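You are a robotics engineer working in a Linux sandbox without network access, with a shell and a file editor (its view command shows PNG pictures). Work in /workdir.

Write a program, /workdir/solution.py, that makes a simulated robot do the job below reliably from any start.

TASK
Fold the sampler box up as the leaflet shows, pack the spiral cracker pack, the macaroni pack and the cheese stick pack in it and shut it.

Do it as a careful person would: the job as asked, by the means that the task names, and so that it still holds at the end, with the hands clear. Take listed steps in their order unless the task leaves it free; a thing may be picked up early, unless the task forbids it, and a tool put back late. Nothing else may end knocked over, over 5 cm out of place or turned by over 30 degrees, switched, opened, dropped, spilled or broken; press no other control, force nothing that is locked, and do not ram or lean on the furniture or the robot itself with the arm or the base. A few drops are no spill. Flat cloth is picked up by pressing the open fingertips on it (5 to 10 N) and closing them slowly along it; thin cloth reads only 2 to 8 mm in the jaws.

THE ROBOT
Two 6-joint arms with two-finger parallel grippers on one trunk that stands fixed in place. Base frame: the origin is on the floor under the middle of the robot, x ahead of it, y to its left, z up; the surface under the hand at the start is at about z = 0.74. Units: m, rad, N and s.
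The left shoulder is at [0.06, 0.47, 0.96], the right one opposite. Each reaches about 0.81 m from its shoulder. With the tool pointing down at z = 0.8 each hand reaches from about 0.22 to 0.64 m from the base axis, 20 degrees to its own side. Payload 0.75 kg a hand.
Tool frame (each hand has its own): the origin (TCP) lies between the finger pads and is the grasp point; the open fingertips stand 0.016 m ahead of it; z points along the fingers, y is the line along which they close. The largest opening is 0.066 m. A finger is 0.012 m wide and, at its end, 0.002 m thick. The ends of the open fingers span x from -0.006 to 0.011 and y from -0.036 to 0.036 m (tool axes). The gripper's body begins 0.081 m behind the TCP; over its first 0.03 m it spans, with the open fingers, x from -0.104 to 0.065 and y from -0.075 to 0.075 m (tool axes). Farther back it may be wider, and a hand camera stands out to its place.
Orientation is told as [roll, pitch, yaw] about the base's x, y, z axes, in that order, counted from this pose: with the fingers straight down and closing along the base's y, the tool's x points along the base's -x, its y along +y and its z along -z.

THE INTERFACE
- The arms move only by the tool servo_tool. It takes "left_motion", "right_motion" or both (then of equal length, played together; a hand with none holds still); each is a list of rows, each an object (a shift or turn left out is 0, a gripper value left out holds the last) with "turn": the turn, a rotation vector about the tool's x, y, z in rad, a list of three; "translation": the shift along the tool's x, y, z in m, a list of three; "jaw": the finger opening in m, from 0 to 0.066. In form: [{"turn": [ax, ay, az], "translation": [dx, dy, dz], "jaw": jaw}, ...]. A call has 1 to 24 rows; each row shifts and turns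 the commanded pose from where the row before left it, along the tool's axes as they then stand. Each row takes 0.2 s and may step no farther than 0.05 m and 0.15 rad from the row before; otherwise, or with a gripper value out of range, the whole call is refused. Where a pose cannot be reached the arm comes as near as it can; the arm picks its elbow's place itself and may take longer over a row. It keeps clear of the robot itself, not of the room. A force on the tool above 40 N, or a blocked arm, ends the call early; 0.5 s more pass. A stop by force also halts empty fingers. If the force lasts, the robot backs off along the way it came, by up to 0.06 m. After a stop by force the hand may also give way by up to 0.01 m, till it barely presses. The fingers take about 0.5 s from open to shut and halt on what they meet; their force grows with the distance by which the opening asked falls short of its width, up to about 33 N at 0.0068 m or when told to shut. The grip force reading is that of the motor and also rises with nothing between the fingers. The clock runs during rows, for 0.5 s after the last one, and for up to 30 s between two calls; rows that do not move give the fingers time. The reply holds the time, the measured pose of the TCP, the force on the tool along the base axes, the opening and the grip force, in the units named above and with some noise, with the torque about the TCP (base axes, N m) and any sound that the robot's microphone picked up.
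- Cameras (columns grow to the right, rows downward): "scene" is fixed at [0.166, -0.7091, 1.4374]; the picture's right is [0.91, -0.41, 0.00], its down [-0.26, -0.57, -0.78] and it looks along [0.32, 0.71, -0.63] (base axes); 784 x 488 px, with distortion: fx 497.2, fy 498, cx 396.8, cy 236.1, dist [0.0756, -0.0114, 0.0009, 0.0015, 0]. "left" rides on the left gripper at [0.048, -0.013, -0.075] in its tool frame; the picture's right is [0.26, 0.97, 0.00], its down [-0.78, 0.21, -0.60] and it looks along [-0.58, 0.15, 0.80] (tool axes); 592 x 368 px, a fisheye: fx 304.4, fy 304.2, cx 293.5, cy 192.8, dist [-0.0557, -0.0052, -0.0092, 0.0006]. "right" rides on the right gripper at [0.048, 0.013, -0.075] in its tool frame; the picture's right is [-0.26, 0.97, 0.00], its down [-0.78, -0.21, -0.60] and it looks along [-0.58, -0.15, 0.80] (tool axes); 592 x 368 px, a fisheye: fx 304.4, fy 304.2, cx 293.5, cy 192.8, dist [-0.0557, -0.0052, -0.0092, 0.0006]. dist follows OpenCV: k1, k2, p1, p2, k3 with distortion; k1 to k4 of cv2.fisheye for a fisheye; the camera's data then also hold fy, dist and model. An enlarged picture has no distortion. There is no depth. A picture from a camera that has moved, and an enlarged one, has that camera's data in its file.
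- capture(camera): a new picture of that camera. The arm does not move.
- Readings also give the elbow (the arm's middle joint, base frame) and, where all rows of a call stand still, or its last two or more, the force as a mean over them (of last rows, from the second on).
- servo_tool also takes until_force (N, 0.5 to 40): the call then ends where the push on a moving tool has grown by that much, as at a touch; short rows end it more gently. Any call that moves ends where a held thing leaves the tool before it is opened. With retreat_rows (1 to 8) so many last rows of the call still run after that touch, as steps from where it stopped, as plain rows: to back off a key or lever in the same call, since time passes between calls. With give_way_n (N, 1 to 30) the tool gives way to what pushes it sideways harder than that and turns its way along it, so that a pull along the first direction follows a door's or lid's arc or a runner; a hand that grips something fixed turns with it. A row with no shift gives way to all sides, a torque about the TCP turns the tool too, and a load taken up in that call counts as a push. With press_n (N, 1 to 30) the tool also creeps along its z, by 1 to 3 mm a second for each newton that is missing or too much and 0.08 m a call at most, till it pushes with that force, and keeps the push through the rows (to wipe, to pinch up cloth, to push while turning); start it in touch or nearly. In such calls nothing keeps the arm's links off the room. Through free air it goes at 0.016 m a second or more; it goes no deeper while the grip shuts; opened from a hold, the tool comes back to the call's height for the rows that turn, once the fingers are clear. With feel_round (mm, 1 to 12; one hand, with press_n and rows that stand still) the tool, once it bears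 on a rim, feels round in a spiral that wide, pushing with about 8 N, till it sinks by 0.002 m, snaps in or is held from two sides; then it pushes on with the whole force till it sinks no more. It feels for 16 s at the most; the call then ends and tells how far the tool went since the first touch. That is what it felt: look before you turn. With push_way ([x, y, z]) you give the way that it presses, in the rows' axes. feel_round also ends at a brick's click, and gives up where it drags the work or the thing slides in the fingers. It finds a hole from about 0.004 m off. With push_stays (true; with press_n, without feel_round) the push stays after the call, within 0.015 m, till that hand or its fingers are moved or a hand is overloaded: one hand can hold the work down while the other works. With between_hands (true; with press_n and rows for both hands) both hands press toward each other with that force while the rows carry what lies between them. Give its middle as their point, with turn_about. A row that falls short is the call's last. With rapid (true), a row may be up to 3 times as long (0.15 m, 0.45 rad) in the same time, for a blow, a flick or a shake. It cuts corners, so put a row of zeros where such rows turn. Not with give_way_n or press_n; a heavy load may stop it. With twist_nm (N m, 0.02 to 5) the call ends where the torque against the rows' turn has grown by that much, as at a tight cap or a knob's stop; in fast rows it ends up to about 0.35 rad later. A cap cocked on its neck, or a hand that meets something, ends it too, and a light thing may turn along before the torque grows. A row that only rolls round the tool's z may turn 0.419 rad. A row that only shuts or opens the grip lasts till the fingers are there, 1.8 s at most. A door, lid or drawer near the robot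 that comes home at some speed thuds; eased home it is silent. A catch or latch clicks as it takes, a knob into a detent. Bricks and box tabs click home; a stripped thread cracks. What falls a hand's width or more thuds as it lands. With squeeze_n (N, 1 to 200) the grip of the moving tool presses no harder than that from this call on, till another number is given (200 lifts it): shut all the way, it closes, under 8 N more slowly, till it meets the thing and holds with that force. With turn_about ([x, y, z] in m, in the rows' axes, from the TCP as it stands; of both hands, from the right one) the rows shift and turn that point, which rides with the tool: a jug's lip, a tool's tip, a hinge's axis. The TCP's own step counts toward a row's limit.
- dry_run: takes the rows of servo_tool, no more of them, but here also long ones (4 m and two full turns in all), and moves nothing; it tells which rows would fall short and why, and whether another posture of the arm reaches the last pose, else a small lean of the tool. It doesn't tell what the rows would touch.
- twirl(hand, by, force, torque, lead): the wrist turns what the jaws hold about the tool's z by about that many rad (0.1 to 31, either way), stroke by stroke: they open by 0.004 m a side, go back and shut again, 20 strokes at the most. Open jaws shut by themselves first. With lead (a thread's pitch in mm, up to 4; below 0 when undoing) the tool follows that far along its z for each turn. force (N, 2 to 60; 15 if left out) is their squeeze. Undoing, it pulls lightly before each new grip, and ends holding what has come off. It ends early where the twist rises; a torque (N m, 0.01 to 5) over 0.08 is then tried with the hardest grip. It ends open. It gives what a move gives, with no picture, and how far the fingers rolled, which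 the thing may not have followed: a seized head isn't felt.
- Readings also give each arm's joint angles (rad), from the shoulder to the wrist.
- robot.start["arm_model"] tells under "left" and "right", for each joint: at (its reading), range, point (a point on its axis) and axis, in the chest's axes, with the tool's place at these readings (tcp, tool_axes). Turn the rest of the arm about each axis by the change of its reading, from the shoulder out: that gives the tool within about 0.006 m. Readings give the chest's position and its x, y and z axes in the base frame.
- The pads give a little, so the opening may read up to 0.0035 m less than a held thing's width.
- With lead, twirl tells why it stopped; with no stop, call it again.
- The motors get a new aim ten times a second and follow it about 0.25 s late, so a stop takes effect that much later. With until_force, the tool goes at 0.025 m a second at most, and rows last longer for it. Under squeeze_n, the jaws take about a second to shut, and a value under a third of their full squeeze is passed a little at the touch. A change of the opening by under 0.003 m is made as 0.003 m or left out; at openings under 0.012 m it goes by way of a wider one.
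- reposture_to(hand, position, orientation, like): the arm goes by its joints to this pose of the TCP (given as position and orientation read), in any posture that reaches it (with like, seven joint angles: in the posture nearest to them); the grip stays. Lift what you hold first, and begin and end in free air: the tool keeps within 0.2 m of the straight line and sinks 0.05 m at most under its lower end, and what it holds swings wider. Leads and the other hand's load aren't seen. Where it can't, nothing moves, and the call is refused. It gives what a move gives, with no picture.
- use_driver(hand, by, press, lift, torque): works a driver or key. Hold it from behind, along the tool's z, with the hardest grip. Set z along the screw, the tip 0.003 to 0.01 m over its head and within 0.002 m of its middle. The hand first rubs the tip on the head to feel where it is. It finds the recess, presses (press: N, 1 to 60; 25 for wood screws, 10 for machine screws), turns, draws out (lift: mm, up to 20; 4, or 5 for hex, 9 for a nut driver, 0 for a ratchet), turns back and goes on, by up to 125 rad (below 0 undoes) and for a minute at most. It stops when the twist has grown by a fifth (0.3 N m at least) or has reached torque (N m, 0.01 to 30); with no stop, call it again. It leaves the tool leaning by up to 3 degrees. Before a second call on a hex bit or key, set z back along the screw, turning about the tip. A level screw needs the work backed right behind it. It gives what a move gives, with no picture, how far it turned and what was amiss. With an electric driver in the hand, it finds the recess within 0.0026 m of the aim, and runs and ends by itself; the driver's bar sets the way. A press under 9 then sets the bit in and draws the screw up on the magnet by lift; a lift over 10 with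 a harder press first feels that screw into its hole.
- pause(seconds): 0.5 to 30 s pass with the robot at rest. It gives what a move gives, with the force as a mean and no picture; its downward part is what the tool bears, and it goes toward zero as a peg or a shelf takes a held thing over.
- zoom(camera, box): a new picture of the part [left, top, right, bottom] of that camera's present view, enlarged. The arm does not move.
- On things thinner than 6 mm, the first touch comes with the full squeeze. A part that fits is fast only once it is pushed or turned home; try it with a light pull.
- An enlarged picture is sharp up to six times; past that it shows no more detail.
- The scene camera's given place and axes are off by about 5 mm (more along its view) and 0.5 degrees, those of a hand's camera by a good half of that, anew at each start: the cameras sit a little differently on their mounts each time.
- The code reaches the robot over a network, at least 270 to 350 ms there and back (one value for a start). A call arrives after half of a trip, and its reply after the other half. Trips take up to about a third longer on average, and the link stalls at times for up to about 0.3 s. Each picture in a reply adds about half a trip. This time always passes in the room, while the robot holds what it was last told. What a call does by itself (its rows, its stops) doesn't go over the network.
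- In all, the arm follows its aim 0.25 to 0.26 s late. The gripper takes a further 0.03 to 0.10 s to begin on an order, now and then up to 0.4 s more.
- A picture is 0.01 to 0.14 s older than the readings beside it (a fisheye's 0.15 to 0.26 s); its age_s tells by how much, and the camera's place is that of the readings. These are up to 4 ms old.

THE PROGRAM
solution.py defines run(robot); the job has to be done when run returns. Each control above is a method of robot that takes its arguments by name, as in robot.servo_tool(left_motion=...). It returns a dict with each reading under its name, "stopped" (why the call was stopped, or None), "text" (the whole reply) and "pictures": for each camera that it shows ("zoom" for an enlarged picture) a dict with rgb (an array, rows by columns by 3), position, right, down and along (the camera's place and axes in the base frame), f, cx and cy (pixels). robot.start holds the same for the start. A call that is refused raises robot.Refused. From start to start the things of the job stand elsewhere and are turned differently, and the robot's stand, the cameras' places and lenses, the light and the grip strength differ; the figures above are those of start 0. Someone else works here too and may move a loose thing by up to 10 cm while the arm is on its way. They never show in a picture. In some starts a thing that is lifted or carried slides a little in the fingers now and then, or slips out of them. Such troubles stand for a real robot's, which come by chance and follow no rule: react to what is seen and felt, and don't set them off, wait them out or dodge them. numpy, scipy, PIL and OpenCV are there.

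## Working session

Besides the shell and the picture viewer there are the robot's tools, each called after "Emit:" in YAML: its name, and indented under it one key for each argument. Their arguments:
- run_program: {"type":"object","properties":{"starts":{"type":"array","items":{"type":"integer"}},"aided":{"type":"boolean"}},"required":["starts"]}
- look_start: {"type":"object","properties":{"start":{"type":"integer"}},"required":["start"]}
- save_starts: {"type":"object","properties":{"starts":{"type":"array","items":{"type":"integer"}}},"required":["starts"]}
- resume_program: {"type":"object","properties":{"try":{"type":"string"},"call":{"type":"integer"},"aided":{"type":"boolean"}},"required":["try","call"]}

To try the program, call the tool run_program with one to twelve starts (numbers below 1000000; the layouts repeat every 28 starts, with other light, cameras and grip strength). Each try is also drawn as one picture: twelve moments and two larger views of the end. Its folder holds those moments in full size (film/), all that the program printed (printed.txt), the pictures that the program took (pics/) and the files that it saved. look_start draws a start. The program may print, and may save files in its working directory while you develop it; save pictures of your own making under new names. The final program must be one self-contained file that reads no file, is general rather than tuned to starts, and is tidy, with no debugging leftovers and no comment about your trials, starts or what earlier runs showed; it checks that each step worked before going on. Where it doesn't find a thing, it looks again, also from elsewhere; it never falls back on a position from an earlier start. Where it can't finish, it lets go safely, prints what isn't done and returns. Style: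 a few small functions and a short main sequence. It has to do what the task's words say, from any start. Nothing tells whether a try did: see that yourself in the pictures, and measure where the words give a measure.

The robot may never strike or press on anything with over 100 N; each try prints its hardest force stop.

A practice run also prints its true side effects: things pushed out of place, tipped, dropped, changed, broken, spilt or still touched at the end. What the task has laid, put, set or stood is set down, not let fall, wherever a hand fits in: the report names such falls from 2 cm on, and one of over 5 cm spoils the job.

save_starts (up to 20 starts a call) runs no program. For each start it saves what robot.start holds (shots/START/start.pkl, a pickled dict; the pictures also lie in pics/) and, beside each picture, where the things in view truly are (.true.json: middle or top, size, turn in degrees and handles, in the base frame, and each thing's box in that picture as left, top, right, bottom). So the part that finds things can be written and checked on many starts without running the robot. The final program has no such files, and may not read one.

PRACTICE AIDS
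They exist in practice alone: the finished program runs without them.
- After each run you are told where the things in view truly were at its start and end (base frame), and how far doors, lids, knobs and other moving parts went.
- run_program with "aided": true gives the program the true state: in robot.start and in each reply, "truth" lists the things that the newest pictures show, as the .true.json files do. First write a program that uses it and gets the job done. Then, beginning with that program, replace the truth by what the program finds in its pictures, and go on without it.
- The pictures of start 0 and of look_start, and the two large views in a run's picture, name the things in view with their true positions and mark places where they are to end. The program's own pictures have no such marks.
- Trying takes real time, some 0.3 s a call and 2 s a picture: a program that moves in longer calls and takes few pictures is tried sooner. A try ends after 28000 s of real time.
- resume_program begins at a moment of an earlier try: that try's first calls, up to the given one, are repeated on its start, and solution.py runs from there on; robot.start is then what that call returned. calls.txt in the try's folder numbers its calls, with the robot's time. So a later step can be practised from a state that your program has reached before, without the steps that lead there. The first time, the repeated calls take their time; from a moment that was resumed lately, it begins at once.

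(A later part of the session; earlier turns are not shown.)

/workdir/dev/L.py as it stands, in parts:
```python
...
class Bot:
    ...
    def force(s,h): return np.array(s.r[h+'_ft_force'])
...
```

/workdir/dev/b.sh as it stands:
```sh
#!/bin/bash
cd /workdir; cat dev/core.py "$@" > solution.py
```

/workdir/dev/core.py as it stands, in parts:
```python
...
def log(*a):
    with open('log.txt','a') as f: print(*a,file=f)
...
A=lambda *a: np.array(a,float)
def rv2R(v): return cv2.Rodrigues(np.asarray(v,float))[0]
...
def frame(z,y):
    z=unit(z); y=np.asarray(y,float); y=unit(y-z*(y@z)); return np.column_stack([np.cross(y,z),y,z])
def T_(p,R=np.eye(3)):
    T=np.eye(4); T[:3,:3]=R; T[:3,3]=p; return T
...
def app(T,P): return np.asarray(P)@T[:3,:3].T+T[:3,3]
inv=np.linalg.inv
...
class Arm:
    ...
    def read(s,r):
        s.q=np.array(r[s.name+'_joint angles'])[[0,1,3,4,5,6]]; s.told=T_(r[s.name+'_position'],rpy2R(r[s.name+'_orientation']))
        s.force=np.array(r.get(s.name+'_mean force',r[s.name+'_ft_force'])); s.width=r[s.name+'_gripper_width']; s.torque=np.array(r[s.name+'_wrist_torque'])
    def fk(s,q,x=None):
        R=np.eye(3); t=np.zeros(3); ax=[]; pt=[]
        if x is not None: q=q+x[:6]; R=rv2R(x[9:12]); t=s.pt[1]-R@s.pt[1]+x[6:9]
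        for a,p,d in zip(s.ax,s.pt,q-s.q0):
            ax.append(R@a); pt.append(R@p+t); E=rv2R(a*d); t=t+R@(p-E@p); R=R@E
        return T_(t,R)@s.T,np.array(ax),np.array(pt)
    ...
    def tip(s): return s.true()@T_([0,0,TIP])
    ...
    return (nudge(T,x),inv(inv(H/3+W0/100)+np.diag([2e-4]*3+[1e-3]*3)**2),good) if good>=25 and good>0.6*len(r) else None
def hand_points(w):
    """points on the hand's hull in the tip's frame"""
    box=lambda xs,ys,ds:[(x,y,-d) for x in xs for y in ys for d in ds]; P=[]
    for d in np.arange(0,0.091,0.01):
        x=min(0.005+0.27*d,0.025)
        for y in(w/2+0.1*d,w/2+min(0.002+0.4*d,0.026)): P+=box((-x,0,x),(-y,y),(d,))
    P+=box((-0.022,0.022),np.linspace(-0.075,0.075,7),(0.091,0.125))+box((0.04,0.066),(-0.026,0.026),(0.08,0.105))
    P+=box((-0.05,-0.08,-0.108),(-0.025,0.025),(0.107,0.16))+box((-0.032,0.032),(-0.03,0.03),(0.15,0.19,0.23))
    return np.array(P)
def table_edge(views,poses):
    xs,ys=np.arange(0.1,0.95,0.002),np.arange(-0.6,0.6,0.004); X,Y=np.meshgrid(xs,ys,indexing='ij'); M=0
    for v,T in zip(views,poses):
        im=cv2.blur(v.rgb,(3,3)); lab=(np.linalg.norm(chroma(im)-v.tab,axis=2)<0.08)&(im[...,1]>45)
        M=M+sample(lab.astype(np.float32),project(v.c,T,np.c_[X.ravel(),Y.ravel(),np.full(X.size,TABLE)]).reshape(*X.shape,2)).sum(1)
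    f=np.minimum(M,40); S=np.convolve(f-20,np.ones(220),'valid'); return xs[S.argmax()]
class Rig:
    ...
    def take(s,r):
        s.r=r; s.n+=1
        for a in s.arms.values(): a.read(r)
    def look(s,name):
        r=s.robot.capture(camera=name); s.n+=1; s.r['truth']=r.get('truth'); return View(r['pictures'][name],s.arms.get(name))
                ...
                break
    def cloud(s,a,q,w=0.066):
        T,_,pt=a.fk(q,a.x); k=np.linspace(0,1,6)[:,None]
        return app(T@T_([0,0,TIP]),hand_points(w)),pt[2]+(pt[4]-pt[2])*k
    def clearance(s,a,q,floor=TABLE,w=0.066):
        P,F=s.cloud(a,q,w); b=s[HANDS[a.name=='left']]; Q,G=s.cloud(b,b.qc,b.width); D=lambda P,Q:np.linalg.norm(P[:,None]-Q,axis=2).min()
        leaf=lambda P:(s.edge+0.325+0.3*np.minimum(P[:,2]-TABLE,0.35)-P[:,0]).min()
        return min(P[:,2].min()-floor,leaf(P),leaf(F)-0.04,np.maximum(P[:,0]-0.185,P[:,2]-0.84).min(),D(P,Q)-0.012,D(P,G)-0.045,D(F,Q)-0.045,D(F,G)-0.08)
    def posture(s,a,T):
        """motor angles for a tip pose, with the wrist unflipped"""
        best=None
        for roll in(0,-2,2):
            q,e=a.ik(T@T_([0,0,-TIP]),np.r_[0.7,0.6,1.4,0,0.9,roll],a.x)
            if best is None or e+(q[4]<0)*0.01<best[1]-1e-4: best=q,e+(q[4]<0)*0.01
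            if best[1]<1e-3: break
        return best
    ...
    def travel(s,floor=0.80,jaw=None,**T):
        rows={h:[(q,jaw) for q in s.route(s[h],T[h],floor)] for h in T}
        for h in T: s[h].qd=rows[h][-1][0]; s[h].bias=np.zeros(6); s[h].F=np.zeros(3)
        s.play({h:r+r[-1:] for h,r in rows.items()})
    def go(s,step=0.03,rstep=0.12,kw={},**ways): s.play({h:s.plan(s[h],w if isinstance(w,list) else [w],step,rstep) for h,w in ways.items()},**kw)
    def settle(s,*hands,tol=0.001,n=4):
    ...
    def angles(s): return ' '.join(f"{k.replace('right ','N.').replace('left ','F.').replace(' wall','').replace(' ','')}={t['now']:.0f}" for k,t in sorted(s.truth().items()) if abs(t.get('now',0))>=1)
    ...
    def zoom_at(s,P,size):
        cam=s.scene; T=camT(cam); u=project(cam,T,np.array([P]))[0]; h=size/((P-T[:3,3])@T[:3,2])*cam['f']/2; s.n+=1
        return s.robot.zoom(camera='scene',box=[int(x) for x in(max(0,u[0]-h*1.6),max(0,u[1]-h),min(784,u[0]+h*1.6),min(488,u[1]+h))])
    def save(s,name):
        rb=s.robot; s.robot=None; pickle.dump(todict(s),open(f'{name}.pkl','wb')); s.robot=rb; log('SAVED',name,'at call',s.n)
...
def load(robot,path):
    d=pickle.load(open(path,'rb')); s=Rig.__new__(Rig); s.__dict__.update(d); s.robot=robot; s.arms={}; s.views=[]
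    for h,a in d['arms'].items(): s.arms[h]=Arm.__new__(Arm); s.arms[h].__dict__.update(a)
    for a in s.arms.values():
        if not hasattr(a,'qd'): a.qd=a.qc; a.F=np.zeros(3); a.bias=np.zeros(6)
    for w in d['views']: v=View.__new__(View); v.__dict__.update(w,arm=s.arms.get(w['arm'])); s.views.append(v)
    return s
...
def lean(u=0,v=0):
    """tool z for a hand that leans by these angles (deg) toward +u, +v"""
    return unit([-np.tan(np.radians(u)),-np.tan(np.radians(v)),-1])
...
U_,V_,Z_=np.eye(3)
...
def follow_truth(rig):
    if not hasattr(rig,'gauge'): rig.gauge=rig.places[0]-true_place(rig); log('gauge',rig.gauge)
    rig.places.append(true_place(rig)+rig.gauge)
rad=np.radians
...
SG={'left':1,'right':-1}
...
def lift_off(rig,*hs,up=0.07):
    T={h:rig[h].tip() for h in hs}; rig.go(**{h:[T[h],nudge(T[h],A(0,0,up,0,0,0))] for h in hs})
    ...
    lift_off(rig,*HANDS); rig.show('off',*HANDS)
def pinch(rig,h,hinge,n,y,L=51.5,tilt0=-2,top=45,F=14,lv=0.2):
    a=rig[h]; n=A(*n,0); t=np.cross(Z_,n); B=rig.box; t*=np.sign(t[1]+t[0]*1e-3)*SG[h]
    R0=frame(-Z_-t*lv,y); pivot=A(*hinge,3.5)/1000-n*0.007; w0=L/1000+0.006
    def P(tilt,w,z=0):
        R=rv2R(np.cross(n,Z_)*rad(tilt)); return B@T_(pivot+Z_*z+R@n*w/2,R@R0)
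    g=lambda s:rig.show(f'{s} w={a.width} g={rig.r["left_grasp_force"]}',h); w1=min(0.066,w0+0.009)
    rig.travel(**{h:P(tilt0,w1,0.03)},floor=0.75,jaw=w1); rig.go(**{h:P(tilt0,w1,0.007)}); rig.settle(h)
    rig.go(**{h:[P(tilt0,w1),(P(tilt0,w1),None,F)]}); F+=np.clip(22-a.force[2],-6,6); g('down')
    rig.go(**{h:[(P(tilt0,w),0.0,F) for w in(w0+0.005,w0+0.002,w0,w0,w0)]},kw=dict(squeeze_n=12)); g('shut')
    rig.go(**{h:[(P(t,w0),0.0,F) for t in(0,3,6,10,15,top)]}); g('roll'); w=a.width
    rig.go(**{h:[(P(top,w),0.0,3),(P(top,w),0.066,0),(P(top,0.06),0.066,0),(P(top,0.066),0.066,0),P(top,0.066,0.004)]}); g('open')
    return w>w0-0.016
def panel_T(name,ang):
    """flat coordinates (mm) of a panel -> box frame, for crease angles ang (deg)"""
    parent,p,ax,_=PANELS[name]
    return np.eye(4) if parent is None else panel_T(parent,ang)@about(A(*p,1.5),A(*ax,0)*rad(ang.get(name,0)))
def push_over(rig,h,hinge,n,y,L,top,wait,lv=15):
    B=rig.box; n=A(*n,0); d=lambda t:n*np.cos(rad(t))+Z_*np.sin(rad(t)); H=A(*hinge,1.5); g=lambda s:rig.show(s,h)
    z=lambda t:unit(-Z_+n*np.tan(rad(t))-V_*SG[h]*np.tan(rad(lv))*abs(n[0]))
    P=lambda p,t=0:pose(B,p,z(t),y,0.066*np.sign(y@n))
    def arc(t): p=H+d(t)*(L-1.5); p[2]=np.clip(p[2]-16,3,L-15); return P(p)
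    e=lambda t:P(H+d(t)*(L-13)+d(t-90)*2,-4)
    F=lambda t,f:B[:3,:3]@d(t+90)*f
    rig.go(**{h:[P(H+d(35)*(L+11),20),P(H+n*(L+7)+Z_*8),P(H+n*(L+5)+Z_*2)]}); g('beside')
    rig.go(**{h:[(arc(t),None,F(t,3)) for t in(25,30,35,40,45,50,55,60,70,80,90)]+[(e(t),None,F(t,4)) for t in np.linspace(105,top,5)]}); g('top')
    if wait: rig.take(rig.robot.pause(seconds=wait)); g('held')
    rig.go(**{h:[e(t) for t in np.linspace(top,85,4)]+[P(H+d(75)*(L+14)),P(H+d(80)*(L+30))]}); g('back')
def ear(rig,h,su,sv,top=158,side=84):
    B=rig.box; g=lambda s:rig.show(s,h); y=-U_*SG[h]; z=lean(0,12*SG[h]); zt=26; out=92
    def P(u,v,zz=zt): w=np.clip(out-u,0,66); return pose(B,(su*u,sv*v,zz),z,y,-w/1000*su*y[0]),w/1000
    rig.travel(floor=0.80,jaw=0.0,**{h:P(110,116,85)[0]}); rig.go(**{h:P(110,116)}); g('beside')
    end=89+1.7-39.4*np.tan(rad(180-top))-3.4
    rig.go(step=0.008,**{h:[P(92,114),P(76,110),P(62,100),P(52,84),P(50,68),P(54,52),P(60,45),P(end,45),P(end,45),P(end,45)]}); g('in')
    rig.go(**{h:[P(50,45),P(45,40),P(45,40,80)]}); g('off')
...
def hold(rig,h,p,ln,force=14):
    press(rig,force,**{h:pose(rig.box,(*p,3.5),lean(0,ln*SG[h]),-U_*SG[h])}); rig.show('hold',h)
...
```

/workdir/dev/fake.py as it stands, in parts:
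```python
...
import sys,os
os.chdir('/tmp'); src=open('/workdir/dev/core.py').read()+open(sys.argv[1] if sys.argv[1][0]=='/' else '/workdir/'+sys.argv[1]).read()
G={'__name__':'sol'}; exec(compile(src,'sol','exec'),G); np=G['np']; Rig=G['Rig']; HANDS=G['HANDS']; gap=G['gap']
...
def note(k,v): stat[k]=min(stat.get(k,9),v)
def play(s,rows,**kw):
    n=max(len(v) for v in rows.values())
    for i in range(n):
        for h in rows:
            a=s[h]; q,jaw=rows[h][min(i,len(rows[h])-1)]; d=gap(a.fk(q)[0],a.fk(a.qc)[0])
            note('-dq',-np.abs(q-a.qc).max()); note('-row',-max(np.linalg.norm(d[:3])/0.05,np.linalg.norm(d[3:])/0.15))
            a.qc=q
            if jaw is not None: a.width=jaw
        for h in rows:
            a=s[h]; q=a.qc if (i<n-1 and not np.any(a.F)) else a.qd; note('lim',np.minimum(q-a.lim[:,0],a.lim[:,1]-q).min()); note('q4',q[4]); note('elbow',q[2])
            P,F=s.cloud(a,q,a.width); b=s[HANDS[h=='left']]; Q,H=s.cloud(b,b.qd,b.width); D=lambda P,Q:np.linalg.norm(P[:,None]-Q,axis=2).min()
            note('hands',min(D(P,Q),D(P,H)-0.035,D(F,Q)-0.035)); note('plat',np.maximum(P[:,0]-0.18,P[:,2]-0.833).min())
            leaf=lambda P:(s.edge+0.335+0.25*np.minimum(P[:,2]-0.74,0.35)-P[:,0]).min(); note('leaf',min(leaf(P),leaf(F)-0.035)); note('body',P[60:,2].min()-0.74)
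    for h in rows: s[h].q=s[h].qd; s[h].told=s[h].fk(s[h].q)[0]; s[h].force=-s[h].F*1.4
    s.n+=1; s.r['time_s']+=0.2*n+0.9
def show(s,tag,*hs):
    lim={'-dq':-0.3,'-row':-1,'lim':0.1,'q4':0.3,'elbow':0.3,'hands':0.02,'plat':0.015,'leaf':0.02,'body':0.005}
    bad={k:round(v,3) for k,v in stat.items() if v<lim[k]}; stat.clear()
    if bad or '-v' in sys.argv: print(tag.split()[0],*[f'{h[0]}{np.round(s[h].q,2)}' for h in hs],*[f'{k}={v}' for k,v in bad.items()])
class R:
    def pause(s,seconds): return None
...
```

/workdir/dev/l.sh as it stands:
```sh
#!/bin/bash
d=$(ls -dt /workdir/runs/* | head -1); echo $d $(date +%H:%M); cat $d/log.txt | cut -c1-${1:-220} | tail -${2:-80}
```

```bash
cd /workdir && cat dev/e1.py; sed -i 's/P\[60:,2\]/P[120:,2]/' dev/fake.py && cat > dev/e3.py <<'EOF'
def run(robot):
    for y in(-U_,U_):
      for lv in(0.27,0.15):
        rig=load(robot,'/workdir/runs/018_start13/s1.pkl'); h='left'; log('#',y,lv,rig.edge)
        for sg in(1,-1):
            ok=pinch(rig,h,(86.5*sg,45),(sg,0),y,lv=lv,top=32)
            push_over(rig,h,(86.5*sg,45),(sg,0),y,51.5,147,7,lv=np.degrees(lv))
        for su in(1,-1): ear(rig,h,su,1)
EOF
python3 dev/fake.py dev/e3.py
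```

```text
def probe(rig,h,T,d):
    a=rig[h]; U=T@T_([0,0,-TIP]); V=U.copy(); V[:3,3]+=d; rows=[]; C=a.cmd
    for W in(U,V):
        D=inv(C)@W; rows.append({'translation':D[:3,3].tolist(),'turn':R2rv(D[:3,:3]).tolist()}); C=W
    log('probe',T[:3,3],d,rig.robot.dry_run(**{h+'_motion':rows})['text']); rig.n+=1
def run(robot):
    rig=load(robot,'/workdir/runs/009_start13/cal.pkl'); a=rig['right']; a.cmd=a.told; a.qc=a.q
    rig.travel(right=PARK['right'])
    for z in(0.74,0.76,0.80,0.82,0.85):
        probe(rig,'left',T_([0.35,0.1,z],frame(-Z_,U_)),A(-0.2,0,0))
    for z in(0.66,0.70,0.74): probe(rig,'left',T_([0.35,0.1,z],frame(-Z_,V_)),A(-0.2,0,0))
    probe(rig,'left',T_([0.12,0.1,0.95],frame(-Z_,U_)),A(0,0,-0.2))
    def P(u,z,tilt,w,v=30):   # inner finger tip at (u,v,z)
        R=frame(lean(0,10),U_); R=rv2R([0,np.radians(tilt),0])@R
        return rig.box@T_(A(u,v,z)/1000-R[:,1]*w/2,R)
    rig.travel(left=P(-79,25,-2.5,0.066),floor=0.75); rig.go(left=P(-79,10,-2.5,0.066)); rig.settle(left=P(-79,10,-2.5,0.066)); rig.show('pre','left')
    for z in(2,-4,-10,-16):
        rig.go(left=P(-79,z,-2.5,0.066)); rig.show('down','left')
    rig.look('left'); rig.save('s1')
    for w in(0.062,0.058,0.054):
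        rig.go(left=[(P(-79,-16,-2.5,w),w)]*2,kw=dict(squeeze_n=8)); rig.show(f'w{w} {rig["left"].width} {rig.r["left_grasp_force"]}','left')
    rig.look('left')
    for t in(2,7,12,18):
        rig.go(left=[(P(-79,-12,t,0.054),0.054)]); rig.show(f't{t} {rig["left"].width}','left')
    rig.look('left'); rig.zoom_at(app(rig.box,A(-0.12,0.03,0.02)),0.15)
# [-1. -0. -0.] 0.27 0.2560000000000001
roll l[ 0.75  0.72  1.62 -0.65  0.24  2.85] -dq=-0.409 q4=0.237
UNREACHABLE left [0.4761 0.0965 0.7435] 0.0284 [ 0.79  0.72  1.7  -0.92  0.2   3.01]
UNREACHABLE left [0.4761 0.0965 0.7435] 0.0284 [ 0.79  0.72  1.7  -0.92  0.2   3.01]
open l[ 0.75  0.72  1.61 -0.6   0.25  2.79] lim=0.04 q4=0.204
# [-1. -0. -0.] 0.15 0.2560000000000001
UNREACHABLE left [0.4761 0.0965 0.7435] 0.0132 [ 0.83  0.75  1.63 -0.82  0.37  3.01]
UNREACHABLE left [0.4761 0.0965 0.7435] 0.0132 [ 0.83  0.75  1.63 -0.82  0.37  3.01]
open l[ 0.79  0.74  1.53 -0.65  0.42  2.86] lim=0.04
# [1. 0. 0.] 0.27 0.2560000000000001
roll l[ 0.75  0.72  1.62 -0.65  0.24 -0.29] -dq=-0.407 q4=0.239 hands=0.018
open l[ 0.75  0.72  1.61 -0.6   0.25 -0.35] q4=0.206 hands=0.017
beside l[ 0.6   0.95  1.08  0.3   0.95 -1.13] hands=0.017
roll l[ 0.73  0.75  1.57  0.67  1.13 -1.14] hands=0.018
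open l[ 0.74  0.73  1.59  0.67  1.13 -1.14] hands=0.016
beside l[ 0.94  0.53  1.95  0.39  0.45 -0.96] hands=0.017
# [1. 0. 0.] 0.15 0.2560000000000001
roll l[ 0.79  0.75  1.54 -0.68  0.41 -0.24] hands=0.012
open l[ 0.79  0.74  1.53 -0.65  0.42 -0.28] hands=0.011
beside l[ 0.64  1.    0.96  0.17  1.07 -1.01] hands=0.009
roll l[ 0.77  0.79  1.47  0.56  1.22 -1.05] hands=0.012
open l[ 0.77  0.76  1.49  0.56  1.22 -1.04] hands=0.011
beside l[ 0.97  0.56  1.85  0.18  0.58 -0.74] hands=0.008
```

```bash
cd /workdir && python3 - <<'EOF'
import re
s=open('dev/core.py').read()
s=s.replace("def pinch(rig,h,hinge,n,y,L=51.5,tilt0=-2,top=45,F=14,lv=0.2):","def pinch(rig,h,hinge,n,y,L=51.5,tilt0=-2,top=32,F=14,lv=0.15,wait=4):")
s=s.replace("""for t in(0,3,6,10,15,top)]}); g('roll'); w=a.width
""","""for t in(0,3,6,10,15,top)]}); g('roll'); w=a.width
    if w>w0-0.016 and wait: rig.take(rig.robot.pause(seconds=wait))
""")
s=s.replace("[(P(top,w),0.0,3),(P(top,w),0.066,0),(P(top,0.06),0.066,0),(P(top,0.066),0.066,0),P(top,0.066,0.004)]","[(P(top,w),0.0,3),(P(top,w),0.066,0),(P(top,0.06),0.066,0),(P(top,0.066),0.066,0),P(top,0.066,0.004)]")
s=s.replace("z(t),y,0.066*np.sign(y@n))","z(t),y,0.066*np.sign(y@n))")
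open('dev/core.py','w').write(s)
EOF
cat > dev/e2.py <<'EOF'
def run(robot):
    rig=load(robot,'/workdir/runs/018_start13/s1.pkl'); h='left'
    lift_off(rig,'right'); hold(rig,'right',(0,-62),25)
    for sg in(1,-1):
        for k in range(3):
            ok=pinch(rig,h,(86.5*sg,45),(sg,0),U_,tilt0=(-2,-1,-3)[k]); follow_truth(rig)
            if ok: break
        push_over(rig,h,(86.5*sg,45),(sg,0),U_,51.5,147,7,lv=9); follow_truth(rig)
    rig.save('sides')
    for su in(1,-1): ear(rig,h,su,1); follow_truth(rig)
    rig.zoom_at(app(rig.box,A(0,0,0.03)),0.25); rig.save('ears')
EOF
python3 dev/fake.py dev/e2.py; dev/b.sh dev/e2.py
```

```text
roll l[ 0.79  0.75  1.54 -0.68  0.41 -0.24] hands=0.014
open l[ 0.79  0.74  1.53 -0.65  0.42 -0.28] hands=0.012
roll l[ 0.79  0.75  1.54 -0.68  0.41 -0.24] hands=0.014
open l[ 0.79  0.74  1.53 -0.65  0.42 -0.28] hands=0.012
roll l[ 0.79  0.75  1.54 -0.68  0.41 -0.24] hands=0.014
open l[ 0.79  0.74  1.53 -0.65  0.42 -0.28] hands=0.012
beside l[ 0.64  1.    0.97  0.18  1.06 -1.01] hands=0.008
roll l[ 0.77  0.79  1.47  0.56  1.22 -1.05] hands=0.014
open l[ 0.77  0.76  1.49  0.56  1.22 -1.04] hands=0.012
down l[ 0.98  0.56  1.87  0.16  0.56 -0.71] hands=0.013
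roll l[ 0.77  0.79  1.47  0.56  1.22 -1.05] hands=0.014
open l[ 0.77  0.76  1.49  0.56  1.22 -1.04] hands=0.012
down l[ 1.    0.55  1.89  0.1   0.53 -0.65] hands=0.014
roll l[ 0.77  0.79  1.47  0.56  1.22 -1.05] hands=0.014
open l[ 0.77  0.76  1.49  0.56  1.22 -1.04] hands=0.012
beside l[ 0.97  0.56  1.86  0.19  0.57 -0.75] hands=0.008
-- sides 204
-- ears 227
```

Emit:
resume_program:
  try: "runs/018_start13"
  call: 54
  aided: true

```text
start 13: the program ran to its end; ended at 249 s after 64 calls; force stops 1, the hardest at 40 N; side effects: sampler is still touched; picture: runs/023_start13/film.png
truly, at the start (base frame, m): sampler box middle [0.411, 0.001, 0.741], turned -179.0 degrees; spiral cracker pack middle [0.624, 0.186, 0.754], turned 34.0 degrees; sampler box inside top [0.411, -0.001, 0.743], turned -179.0 degrees; macaroni pack middle [0.476, 0.299, 0.754], turned 73.0 degrees; cheese stick pack middle [0.37, -0.385, 0.754], turned -119.0 degrees; sampler box right back ear middle [0.301, -0.107, 0.741], turned to 0.0 degrees (shut 90.0, open 0.0); sampler box back wall middle [0.413, -0.106, 0.741], turned to -0.0 degrees (shut 90.0, open 0.0); sampler box right side middle [0.299, -0.001, 0.741], turned to 0.0 degrees (shut 90.0, open 0.0); sampler box right lid wing middle [0.312, -0.213, 0.741], turned to 0.0 degrees (shut 90.0, open 0.0); sampler box lid middle [0.414, -0.208, 0.741], turned to 0.0 degrees (shut 90.0, open 0.0); sampler box right front ear middle [0.298, 0.107, 0.741], turned to -0.0 degrees (shut 90.0, open 0.0); sampler box inner wall middle [0.409, 0.166, 0.741], turned to -0.0 degrees (shut 90.0, open 0.0); sampler box wall top middle [0.409, 0.137, 0.741], turned to -0.0 degrees (shut 90.0, open 0.0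); sampler box front wall middle [0.41, 0.108, 0.741], turned to -0.0 degrees (shut 90.0, open 0.0); sampler box left back ear middle [0.525, -0.104, 0.741], turned to 0.0 degrees (shut 90.0, open 0.0); sampler box leaflet middle [0.641, -0.124, 0.89], turned -90.0 degrees
truly, at the end (base frame, m): sampler box middle [0.409, 0.048, 0.741], turned 179.0 degrees; spiral cracker pack middle [0.624, 0.186, 0.754], turned 34.0 degrees; sampler box inside top [0.409, 0.046, 0.743], turned 179.0 degrees; macaroni pack middle [0.476, 0.299, 0.754], turned 73.0 degrees; cheese stick pack middle [0.37, -0.385, 0.754], turned -119.0 degrees; sampler box back wall middle [0.406, -0.059, 0.741], turned to 0.0 degrees (shut 90.0, open 0.0); sampler box right side middle [0.297, 0.051, 0.749], turned to 16.4 degrees (shut 90.0, open 0.0); sampler box right front ear middle [0.3, 0.159, 0.749], turned to 0.1 degrees (shut 90.0, open 0.0); sampler box right back ear middle [0.295, -0.056, 0.749], turned to 1.0 degrees (shut 90.0, open 0.0); sampler box left back ear middle [0.516, -0.061, 0.75], turned to 0.8 degrees (shut 90.0, open 0.0); sampler box front wall middle [0.411, 0.155, 0.742], turned to 0.1 degrees (shut 90.0, open 0.0); sampler box left side middle [0.519, 0.045, 0.75], turned to 19.1 degrees (shut 90.0, open 0.0); sampler box lid middle [0.403, -0.161, 0.741], turned to -0.0 degrees (shut 90.0, open 0.0); sampler box wall top middle [0.412, 0.184, 0.742], turned to -0.2 degrees (shut 90.0, open 0.0); sampler box inner wall middle [0.413, 0.213, 0.742], turned to 0.1 degrees (shut 90.0, open 0.0); sampler box right lid wing middle [0.301, -0.162, 0.742], turned to 0.2 degrees (shut 90.0, open 0.0)
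truly, parts that move: sampler box right back ear turns from 90 (shut) to 0 (open) degrees: 0 at the start, 0 to 1.3 on the way, 1 at the end; sampler box back wall turns from 90 (shut) to 0 (open) degrees: -0 at the start, -0 to 0.3 on the way, 0 at the end; sampler box right side turns from 90 (shut) to 0 (open) degrees: 0 at the start, 0 to 36.3 on the way, 16.4 at the end; sampler box right lid wing turns from 90 (shut) to 0 (open) degrees: 0 at the start, 0 to 0.2 on the way, 0.2 at the end; sampler box lid turns from 90 (shut) to 0 (open) degrees: 0 at the start, -0.2 to 0 on the way, -0 at the end; sampler box right front ear turns from 90 (shut) to 0 (open) degrees: -0 at the start, -0 to 0.1 on the way, 0.1 at the end; sampler box inner wall turns from 90 (shut) to 0 (open) degrees: -0 at the start, -0 to 0.2 on the way, 0.1 at the end; sampler box wall top turns from 90 (shut) to 0 (open) degrees: -0 at the start, -0.2 to -0 on the way, -0.2 at the end
```

```bash
cd /workdir && dev/l.sh 200 50
```

```text
/workdir/runs/023_start13 17:37
59 hold t=115 | r [  0.9 -62.3   1.6] c[-18 -10 -31] F[-1 -2 22] |  ([0.398, 0.05, 0.741], 180.0) 
66 down w=0.066 g=0.1 t=128 | l [110.6  45.4   2.2] c[-13  18 -38] F[ 0  0 26] |  ([0.398, 0.05, 0.741], 180.0) 
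67 shut w=0.0569 g=9.8 t=130 | l [106.4  45.3   2.4] c[ -9  14 -29] F[ 1 -1 20] |  ([0.398, 0.05, 0.741], 180.0) 
68 roll w=0.0364 g=0.0 t=132 | l [94.7 43.9 14.2] c[ -4  16 -24] F[-7  2 20] | F.side=2 ([0.399, 0.05, 0.741], 179.0) 
69 open w=0.0658 g=0.1 t=134 | l [103.3  46.   22.7] c[3 2 1] F[-4  4  2] | F.side=2 ([0.399, 0.05, 0.741], 179.0) 
76 down w=0.0658 g=0.0 t=144 | l [115.   47.9   3.6] c[-13  12 -31] F[ 1  0 19] | F.side=2 ([0.399, 0.05, 0.741], 179.0) 
77 shut w=0.0533 g=9.3 t=146 | l [108.9  47.7   3. ] c[-15  15 -38] F[ 4 -2 26] | F.side=2 ([0.399, 0.05, 0.741], 179.0) 
78 roll w=0.0408 g=0.0 t=148 | l [99.5 46.5 15.7] c[-13  19 -37] F[-6  2 24] | F.side=8 ([0.399, 0.05, 0.741], 179.0) 
79 open w=0.0658 g=0.0 t=150 | l [104.4  44.8  24.2] c[4 1 4] F[-4  4  1] | F.side=8 ([0.4, 0.05, 0.741], 179.0) 
86 down w=0.0655 g=0.0 t=160 | l [113.2  45.7   3.9] c[-10  15 -29] F[-7  2 18] | F.side=8 ([0.4, 0.05, 0.741], 179.0) 
87 shut w=0.0549 g=5.3 t=162 | l [113.1  47.1   2.4] c[-19  17 -36] F[ 8 -5 19] | F.side=8 ([0.4, 0.05, 0.741], 179.0) 
88 roll w=0.0484 g=10.4 t=164 | l [105.1  46.8  16.3] c[-19  20 -37] F[ 6 -6 18] | F.side=41 ([0.4, 0.05, 0.741], 179.0) 
90 open w=0.0658 g=0.1 t=171 | l [108.1  50.7  22.4] c[ 1 -4  8] F[ 1  0 -3] | F.side=19 ([0.396, 0.052, 0.742], -179.0) 
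TEXT ['stopped in row 4 (right hand): the force on the tool passed its limit at 40 N (the readings are from after the stop); the commanded pose is now the measured one']
91 beside t=173 | l [113.5  52.6  19.7] c[0 0 0] F[ 7 -6 -4] | F.side=19 N.backear=1 ([0.394, 0.053, 0.741], -178.0) 
92 top t=177 | l [15.1 45.9 20. ] c[-1  0 -2] F[ 5 -5 -2] | F.side=19 N.backear=1 ([0.394, 0.053, 0.741], -178.0) 
93 held t=185 | l [13.7 45.8 20.5] c[ 1  0 -2] F[ 5 -4 -3] | F.side=19 N.backear=1 ([0.394, 0.053, 0.741], -178.0) 
94 back t=187 | l [61.2 44.9 78. ] c[6 0 4] F[-1  0 -4] | F.side=19 N.backear=1 ([0.394, 0.053, 0.741], -178.0) 
101 down w=0.0658 g=0.0 t=196 | l [-110.4   43.4    2.9] c[-10  18 -27] F[-2  2 21] | F.side=19 N.backear=1 ([0.394, 0.053, 0.741], -178.0) 
102 shut w=0.0645 g=9.8 t=198 | l [-109.8   43.9    2.8] c[ -7  18 -28] F[-5  4 22] | F.side=19 N.backear=1 ([0.393, 0.052, 0.741], -178.0) 
103 roll w=0.0499 g=5.5 t=201 | l [-108.    44.    18.5] c[ -2  12 -24] F[-3  1 18] | F.side=19 N.backear=1 N.side=36 ([0.393, 0.052, 0.741], -178.0) 
105 open w=0.0658 g=0.0 t=208 | l [-108.5   41.1   23.5] c[ 1  3 -1] F[ 5 -5 -3] | F.side=19 N.backear=1 N.side=15 ([0.398, 0.05, 0.741], -179.0) 
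106 beside t=210 | l [-108.1   45.     4.9] c[-2  0 -4] F[ 3 -3 -2] | F.side=19 N.backear=1 N.side=15 ([0.398, 0.05, 0.741], -179.0) 
107 top t=214 | l [-23.6  48.8  30.7] c[  4   1 -10] F[-3  4  2] | F.side=19 N.backear=1 N.side=16 ([0.409, 0.048, 0.741], 179.0) 
108 held t=222 | l [-21.7  48.2  31.5] c[  2   2 -10] F[-4  4  1] | F.side=19 N.backear=1 N.side=16 ([0.409, 0.048, 0.741], 179.0) 
109 back t=224 | l [-72.8  49.5  78.2] c[ 5 -5  3] F[-1  1 -3] | F.side=19 N.backear=1 N.side=16 ([0.409, 0.048, 0.741], 179.0) 
SAVED sides at call 109
111 beside t=231 | l [112.3 107.1  43.9] c[ -2   9 -18] F[ 2 -1  2] | F.side=19 N.backear=1 N.side=16 ([0.409, 0.048, 0.741], 179.0) 
112 in t=236 | l [79.9 42.9 36.7] c[  2   2 -11] F[-7  5  1] | F.side=19 N.backear=1 N.side=16 ([0.409, 0.048, 0.741], 179.0) 
113 off t=238 | l [63.5 41.9 75.2] c[ 5 -2  5] F[ 0  0 -3] | F.side=19 N.backear=1 N.side=16 ([0.409, 0.048, 0.741], 179.0) 
115 beside t=242 | l [-105.8  112.3   37.7] c[ -4   4 -12] F[1 0 2] | F.side=19 N.backear=1 N.side=16 ([0.409, 0.048, 0.741], 179.0) 
116 in t=246 | l [-78.9  44.1  34.5] c[-3  1 -8] F[0 1 1] | F.side=19 N.backear=1 N.side=16 ([0.409, 0.048, 0.741], 179.0) 
117 off t=248 | l [-76.2  42.8  76.7] c[ 8 -3  3] F[-2 -1 -3] | F.side=19 N.backear=1 N.side=16 ([0.409, 0.048, 0.741], 179.0) 
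SAVED ears at call 118
```

```bash
cd /workdir && python3 - <<'EOF'
s=open('dev/core.py').read()
a=s.index('def hand_points(w):'); b=s.index('def table_edge')
s=s[:a]+'''def hand_boxes(w):
    """boxes (low corner, high corner) that hold the hand, in the tip's frame"""
    B=[((-0.022,-0.075,-0.125),(0.022,0.075,-0.091)),((0.02,-0.03,-0.112),(0.066,0.03,-0.08)),((-0.108,-0.025,-0.16),(0,0.025,-0.107)),((-0.032,-0.03,-0.23),(0.032,0.03,-0.125))]
    for d in(0.01,0.03,0.05,0.07,0.09):
        x,y=min(0.005+0.27*d,0.025),w/2+min(0.002+0.4*d,0.026); B.append(((-x,-y,-d),(x,y,min(0,0.02-d))))
    return np.array(B)
GRID=np.array([(i,j,k) for i in(0,0.5,1) for j in(0,0.25,0.5,0.75,1) for k in(0,1)])
def hand_points(w):
    B=hand_boxes(w); return (B[:,None,0]+GRID*(B[:,1]-B[:,0])[:,None]).reshape(-1,3)
def hand_distance(T,w,P):
    B=hand_boxes(w); P=app(inv(T),P)[:,None]; return np.linalg.norm(np.maximum(0,np.maximum(B[:,0]-P,P-B[:,1])),axis=2).min()
'''+s[b:]
a=s.index('    def cloud(s,a,q'); b=s.index('    def posture(s,a,T)')
s=s[:a]+'''    def cloud(s,a,q,w=0.066):
        T,_,pt=a.fk(q,a.x); T=T@T_([0,0,TIP]); return T,app(T,hand_points(w)),pt[2]+(pt[4]-pt[2])*np.linspace(0,1,8)[:,None]
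    def apart(s,a,q,w,qb):
        b=s[HANDS[a.name=='left']]; T,P,F=s.cloud(a,q,w); U,Q,G=s.cloud(b,qb,b.width)
        return min(hand_distance(T,w,Q),hand_distance(U,b.width,P),hand_distance(T,w,G)-0.035,hand_distance(U,b.width,F)-0.035,np.linalg.norm(F[:,None]-G,axis=2).min()-0.07)
    def clearance(s,a,q,floor=TABLE,w=0.066):
        _,P,F=s.cloud(a,q,w); leaf=lambda P:(s.edge+0.325+0.3*np.minimum(P[:,2]-TABLE,0.35)-P[:,0]).min()
        return min(P[:,2].min()-floor,leaf(P),leaf(F)-0.04,np.maximum(P[:,0]-0.185,P[:,2]-0.84).min(),s.apart(a,q,w,s[HANDS[a.name=='left']].q)-0.008)
'''+s[b:]
a=s.index('def pinch('); b=s.index('def panel_T')
s=s[:a]+'''def tips(rig,h):
    a=rig[h]; T=inv(rig.box)@a.tip(); return ' '.join(str(np.round(app(T,A(0,k*a.width/2,0))*1e3,1)) for k in(-1,1))
def pinch(rig,h,hinge,n,y,L=51.5,tilt0=-2,top=25,F=14,lv=0.15,wait=4,sq=12,steps=None,ins=7,Fz=22):
    a=rig[h]; n=A(*n,0); t=np.cross(Z_,n); B=rig.box; t*=np.sign(t[1]+t[0]*1e-3)*SG[h]
    R0=frame(-Z_-t*lv,y); pivot=A(*hinge,3.5)/1000-n*ins/1000; w0=(L+ins-1)/1000
    def P(tilt,w,z=0):
        R=rv2R(np.cross(n,Z_)*rad(tilt)); return B@T_(pivot+Z_*z+R@n*w/2,R@R0)
    g=lambda s:log(rig.n,s,f'w={a.width} g={rig.r[h+"_grasp_force"]}',tips(rig,h),np.round(a.force).astype(int),np.round(a.torque,1),rig.angles()); w1=min(0.066,w0+0.009)
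    rig.travel(**{h:P(tilt0,w1,0.03)},floor=0.75,jaw=w1); rig.go(**{h:P(tilt0,w1,0.007)}); rig.settle(h)
    rig.go(**{h:[P(tilt0,w1),(P(tilt0,w1),None,F)]}); F+=np.clip(Fz-a.force[2],-6,6); g('down')
    rig.go(**{h:[(P(tilt0,w),0.0,F) for w in(w0+0.005,w0+0.002,w0,w0,w0)]},kw=dict(squeeze_n=sq)); g('shut')
    for k in steps or [(0,3,6,10,15,top)]: rig.go(**{h:[(P(t,w0),0.0,F) for t in k]}); g(f'roll{k[-1]}')
    w=a.width
    if w>w0-0.016 and wait: rig.take(rig.robot.pause(seconds=wait)); g('held')
    rig.go(**{h:[(P(top,w),0.0,3),(P(top,w),0.066,0),(P(top,0.06),0.066,0),(P(top,0.066),0.066,0),P(top,0.066,0.004)]}); g('open')
    return w>w0-0.016
'''+s[b:]
open('dev/core.py','w').write(s)
s=open('dev/fake.py').read()
a=s.index("            P,F=s.cloud"); b=s.index("note('plat'")
s=s[:a]+"            _,P,F=s.cloud(a,q,a.width); note('hands',s.apart(a,q,a.width,s[HANDS[h=='left']].qd)); "+s[b:]
s=s.replace("P[120:,2]","P[:120,2]").replace("'hands':0.02","'hands':0.012")
open('dev/fake.py','w').write(s)
EOF
cat > dev/e2.py <<'EOF'
def run(robot):
    rig=load(robot,'/workdir/runs/018_start13/s1.pkl'); h='left'
    for sg in(1,-1):
        ok=pinch(rig,h,(86.5*sg,45),(sg,0),-U_,steps=[(0,),(3,),(6,),(10,),(15,),(20,),(25,)],wait=7); follow_truth(rig); rig.show('x',h)
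EOF
python3 dev/fake.py dev/e2.py; dev/b.sh dev/e2.py
```

```text
(no output)
```

Emit:
resume_program:
  try: "runs/018_start13"
  call: 54
  aided: true

```text
start 13: the program ran to its end; ended at 160 s after 33 calls; force stops 1, the hardest at 40 N; side effects: sampler is still touched; sampler right side is still touched; picture: runs/024_start13/film.png
truly, at the start (base frame, m): sampler box middle [0.411, 0.001, 0.741], turned -179.0 degrees; spiral cracker pack middle [0.624, 0.186, 0.754], turned 34.0 degrees; sampler box inside top [0.411, -0.001, 0.743], turned -179.0 degrees; macaroni pack middle [0.476, 0.299, 0.754], turned 73.0 degrees; cheese stick pack middle [0.37, -0.385, 0.754], turned -119.0 degrees; sampler box right back ear middle [0.301, -0.107, 0.741], turned to 0.0 degrees (shut 90.0, open 0.0); sampler box back wall middle [0.413, -0.106, 0.741], turned to -0.0 degrees (shut 90.0, open 0.0); sampler box right side middle [0.299, -0.001, 0.741], turned to 0.0 degrees (shut 90.0, open 0.0); sampler box right lid wing middle [0.312, -0.213, 0.741], turned to 0.0 degrees (shut 90.0, open 0.0); sampler box lid middle [0.414, -0.208, 0.741], turned to 0.0 degrees (shut 90.0, open 0.0); sampler box right front ear middle [0.298, 0.107, 0.741], turned to -0.0 degrees (shut 90.0, open 0.0); sampler box inner wall middle [0.409, 0.166, 0.741], turned to -0.0 degrees (shut 90.0, open 0.0); sampler box wall top middle [0.409, 0.137, 0.741], turned to -0.0 degrees (shut 90.0, open 0.0); sampler box front wall middle [0.41, 0.108, 0.741], turned to -0.0 degrees (shut 90.0, open 0.0); sampler box left back ear middle [0.525, -0.104, 0.741], turned to 0.0 degrees (shut 90.0, open 0.0); sampler box leaflet middle [0.641, -0.124,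 0.89], turned -90.0 degrees
truly, at the end (base frame, m): sampler box middle [0.405, 0.048, 0.741], turned 180.0 degrees; spiral cracker pack middle [0.624, 0.186, 0.754], turned 34.0 degrees; sampler box inside top [0.405, 0.047, 0.743], turned 180.0 degrees; macaroni pack middle [0.476, 0.299, 0.754], turned 73.0 degrees; cheese stick pack middle [0.37, -0.385, 0.754], turned -119.0 degrees; sampler box back wall middle [0.405, -0.059, 0.742], turned to 0.1 degrees (shut 90.0, open 0.0); sampler box right side middle [0.293, 0.049, 0.742], turned to 0.6 degrees (shut 90.0, open 0.0); sampler box right front ear middle [0.293, 0.156, 0.742], turned to 1.1 degrees (shut 90.0, open 0.0); sampler box right back ear middle [0.293, -0.058, 0.742], turned to 1.3 degrees (shut 90.0, open 0.0); sampler box left back ear middle [0.516, -0.058, 0.746], turned to -0.0 degrees (shut 90.0, open 0.0); sampler box left side middle [0.516, 0.048, 0.746], turned to 10.0 degrees (shut 90.0, open 0.0); sampler box front wall middle [0.405, 0.156, 0.742], turned to 0.9 degrees (shut 90.0, open 0.0); sampler box lid middle [0.405, -0.161, 0.742], turned to -0.1 degrees (shut 90.0, open 0.0); sampler box wall top middle [0.405, 0.185, 0.742], turned to -0.1 degrees (shut 90.0, open 0.0); sampler box inner wall middle [0.405, 0.213, 0.743], turned to 0.0 degrees (shut 90.0, open 0.0); sampler box right lid wing middle [0.303, -0.164, 0.742], turned to 0.3 degrees (shut 90.0, open 0.0)
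truly, parts that move: sampler box right back ear turns from 90 (shut) to 0 (open) degrees: 0 at the start, 0 to 1.3 on the way, 1.3 at the end; sampler box back wall turns from 90 (shut) to 0 (open) degrees: -0 at the start, -0 to 0.6 on the way, 0.1 at the end; sampler box right side turns from 90 (shut) to 0 (open) degrees: 0 at the start, -0.1 to 0.6 on the way, 0.6 at the end; sampler box right lid wing turns from 90 (shut) to 0 (open) degrees: 0 at the start, 0 to 0.3 on the way, 0.3 at the end; sampler box lid turns from 90 (shut) to 0 (open) degrees: 0 at the start, -0.2 to 0 on the way, -0.1 at the end; sampler box right front ear turns from 90 (shut) to 0 (open) degrees: -0 at the start, -0 to 1.1 on the way, 1.1 at the end; sampler box inner wall turns from 90 (shut) to 0 (open) degrees: -0 at the start, -0 to 0.2 on the way, 0 at the end; sampler box wall top turns from 90 (shut) to 0 (open) degrees: -0 at the start, -0.2 to -0 on the way, -0.1 at the end
```

```bash
cd /workdir && dev/l.sh 200 50
```

```text
/workdir/runs/024_start13 17:40
61 down w=0.0655 g=0.1 [143.4  45.7   0.2] [78.  45.9  2.9] [-2  3 18] [ 0.  -0.2 -0.1] 
62 shut w=0.0572 g=8.3 [136.2  45.6   0.2] [79.  45.6  2.7] [ 6 -3 25] [ 0.   0.  -0.1] 
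63 roll0 w=0.0564 g=10.0 [135.2  45.8   1.8] [78.9 45.8  2.7] [ 7 -4 24] [ 0.   0.8 -0.2] F.side=2
64 roll3 w=0.0562 g=9.9 [134.9  45.8   4.9] [78.7 45.8  2.6] [ 6 -4 24] [ 0.2  0.8 -0.2] F.side=6
65 roll6 w=0.0559 g=9.7 [135.1  45.4   9.2] [79.5 45.3  3.6] [ 7 -3 26] [ 0.1  0.9 -0.2] F.side=9
66 roll10 w=0.0559 g=9.4 [134.4  45.8  12.1] [79.2 45.6  3. ] [ 6 -2 25] [ 0.2  1.  -0.2] F.side=13
67 roll15 w=0.0554 g=9.0 [133.1  45.5  17.7] [79.4 45.2  3.9] [ 3 -1 26] [ 0.   0.9 -0.1] F.side=19
68 roll20 w=0.0551 g=10.3 [131.4  46.4  21.6] [79.4 46.1  3.2] [ 3 -2 26] [0.1 0.8 0.1] F.side=24
69 roll25 w=0.0512 g=7.8 [129.5  46.3  25. ] [82.9 46.1  3.6] [ 5 -4 21] [0.1 0.4 0. ] F.side=29
70 held w=0.0494 g=11.1 [129.6  46.6  23.5] [84.8 46.5  2.7] [ 8 -5 19] [0.1 0.3 0. ] F.side=27
71 open w=0.0658 g=0.1 [140.   51.4  32.3] [80.3 50.7  4.8] [ 0  2 -4] [-0.2 -0.4  0.2] F.side=10
71 x t=140 | l [115.6  45.6  18.5] c[-2 -6  6] F[ 0  2 -4] | F.side=10 ([0.395, 0.053, 0.742], -179.0) 
78 down w=0.066 g=0.0 [-79.5  44.    5.8] [-145.5   43.9    3.5] [ 1  3 24] [ 0.2  0.8 -0.2] F.side=10
79 shut w=0.0494 g=4.0 [-96.4  43.7   3.4] [-145.8   44.5    2.8] [-8  7 26] [ 0.1  0.7 -0.1] F.side=10
80 roll0 w=0.0377 g=0.1 [-102.1   43.6    2.7] [-139.8   44.2    3.3] [-8  7 23] [ 0.  -0.2  0.1] F.side=10
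81 roll3 w=0.0148 g=0.3 [-102.3   42.5    3.9] [-117.1   42.6    4.6] [ 0  1 13] [-0.  -0.  -0.1] F.side=10
82 roll6 w=0.0 g=25.7 [-104.7   43.8    3.8] [-104.7   43.8    3.8] [ 2  0 10] [-0.1 -0.2  0. ] F.side=10
83 roll10 w=0.0 g=26.0 [-105.9   44.6    4. ] [-105.9   44.6    4. ] [1 0 9] [-0.1 -0.1  0. ] F.side=10
84 roll15 w=0.0 g=25.6 [-107.4   45.7    4. ] [-107.4   45.7    4. ] [1 1 7] [-0.  -0.1  0. ] F.side=10
85 roll20 w=0.0 g=25.7 [-108.9   47.5    4.5] [-108.9   47.5    4.5] [-1  2  5] [-0. -0.  0.] F.side=10
86 roll25 w=0.0 g=25.5 [-110.4   48.4    4.4] [-110.4   48.4    4.4] [-3  3  4] [-0. -0.  0.] F.side=10
TEXT ['stopped in row 3 (right hand): the force on the tool passed its limit at 40 N (the readings are from after the stop); the commanded pose is now the measured one']
87 open w=0.0653 g=0.0 [-79.7  31.7   4. ] [-138.    33.9   33.4] [ 2 -7  6] [-0.1 -0.2 -0.1] F.side=10 N.backear=1 N.frontear=1
87 x t=160 | l [-119.6   35.    18.7] c[0 0 0] F[ 2 -7  6] | F.side=10 N.backear=1 N.frontear=1 ([0.405, 0.048, 0.741], 180.0) 
```

```bash
cd /workdir && ls runs/024_start13/film; python3 -c "
from PIL import Image
import glob
fs=sorted(glob.glob('runs/024_start13/film/*.png'));print([Image.open(f).size for f in fs[:2]])"
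```

```text
00_107s.png
01_113s.png
02_113s.png
03_119s.png
04_127s.png
05_127s.png
06_138s.png
07_138s.png
08_145s.png
09_153s.png
10_153s.png
11_160s.png
[(640, 400), (640, 400)]
```

View /workdir/runs/024_start13/film.png

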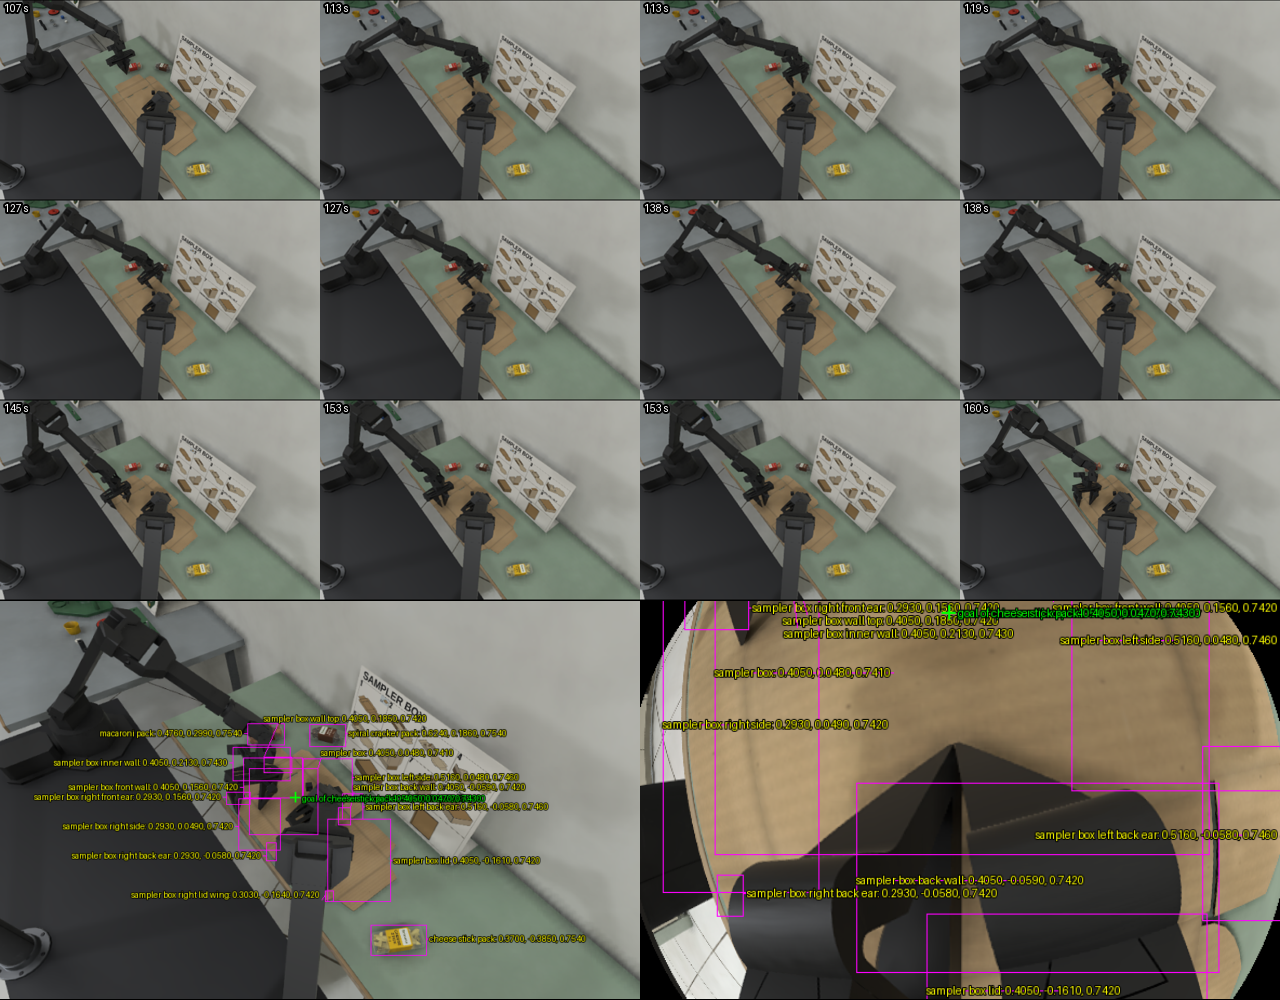

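```bash
cd /workdir && cat > dev/e3.py <<'EOF'
def run(robot):
    rig=load(robot,'/workdir/runs/018_start13/s1.pkl'); h='left'; a=rig[h]; log(rig.gauge,rig.edge,rig.places[-1])
    P=lambda x,z:T_([x,0.2,TABLE+z],frame(lean(0,5),U_))
    P=lambda x,z:T_([x,0.27,TABLE+z],frame(lean(0,5),-U_))
    rig.travel(floor=0.75,jaw=0.0,left=P(0.28,0.03))
    for x in(0.28,0.262,0.257,0.253,0.25,0.247,0.243):
        rig.go(left=P(x,0.01)); rig.settle(h); rig.go(left=[P(x,0.0),(P(x,0),None,6)]); log(x,np.round(a.tip()[:3,3]*1e3,1),a.force); rig.go(left=[P(x,0.0),P(x,0.015)])
    rig.go(left=T_([0.3,0.25,0.80],frame(lean(0,5),-U_))); rig.look('left')
EOF
dev/b.sh dev/e3.py
```

```text
(no output)
```

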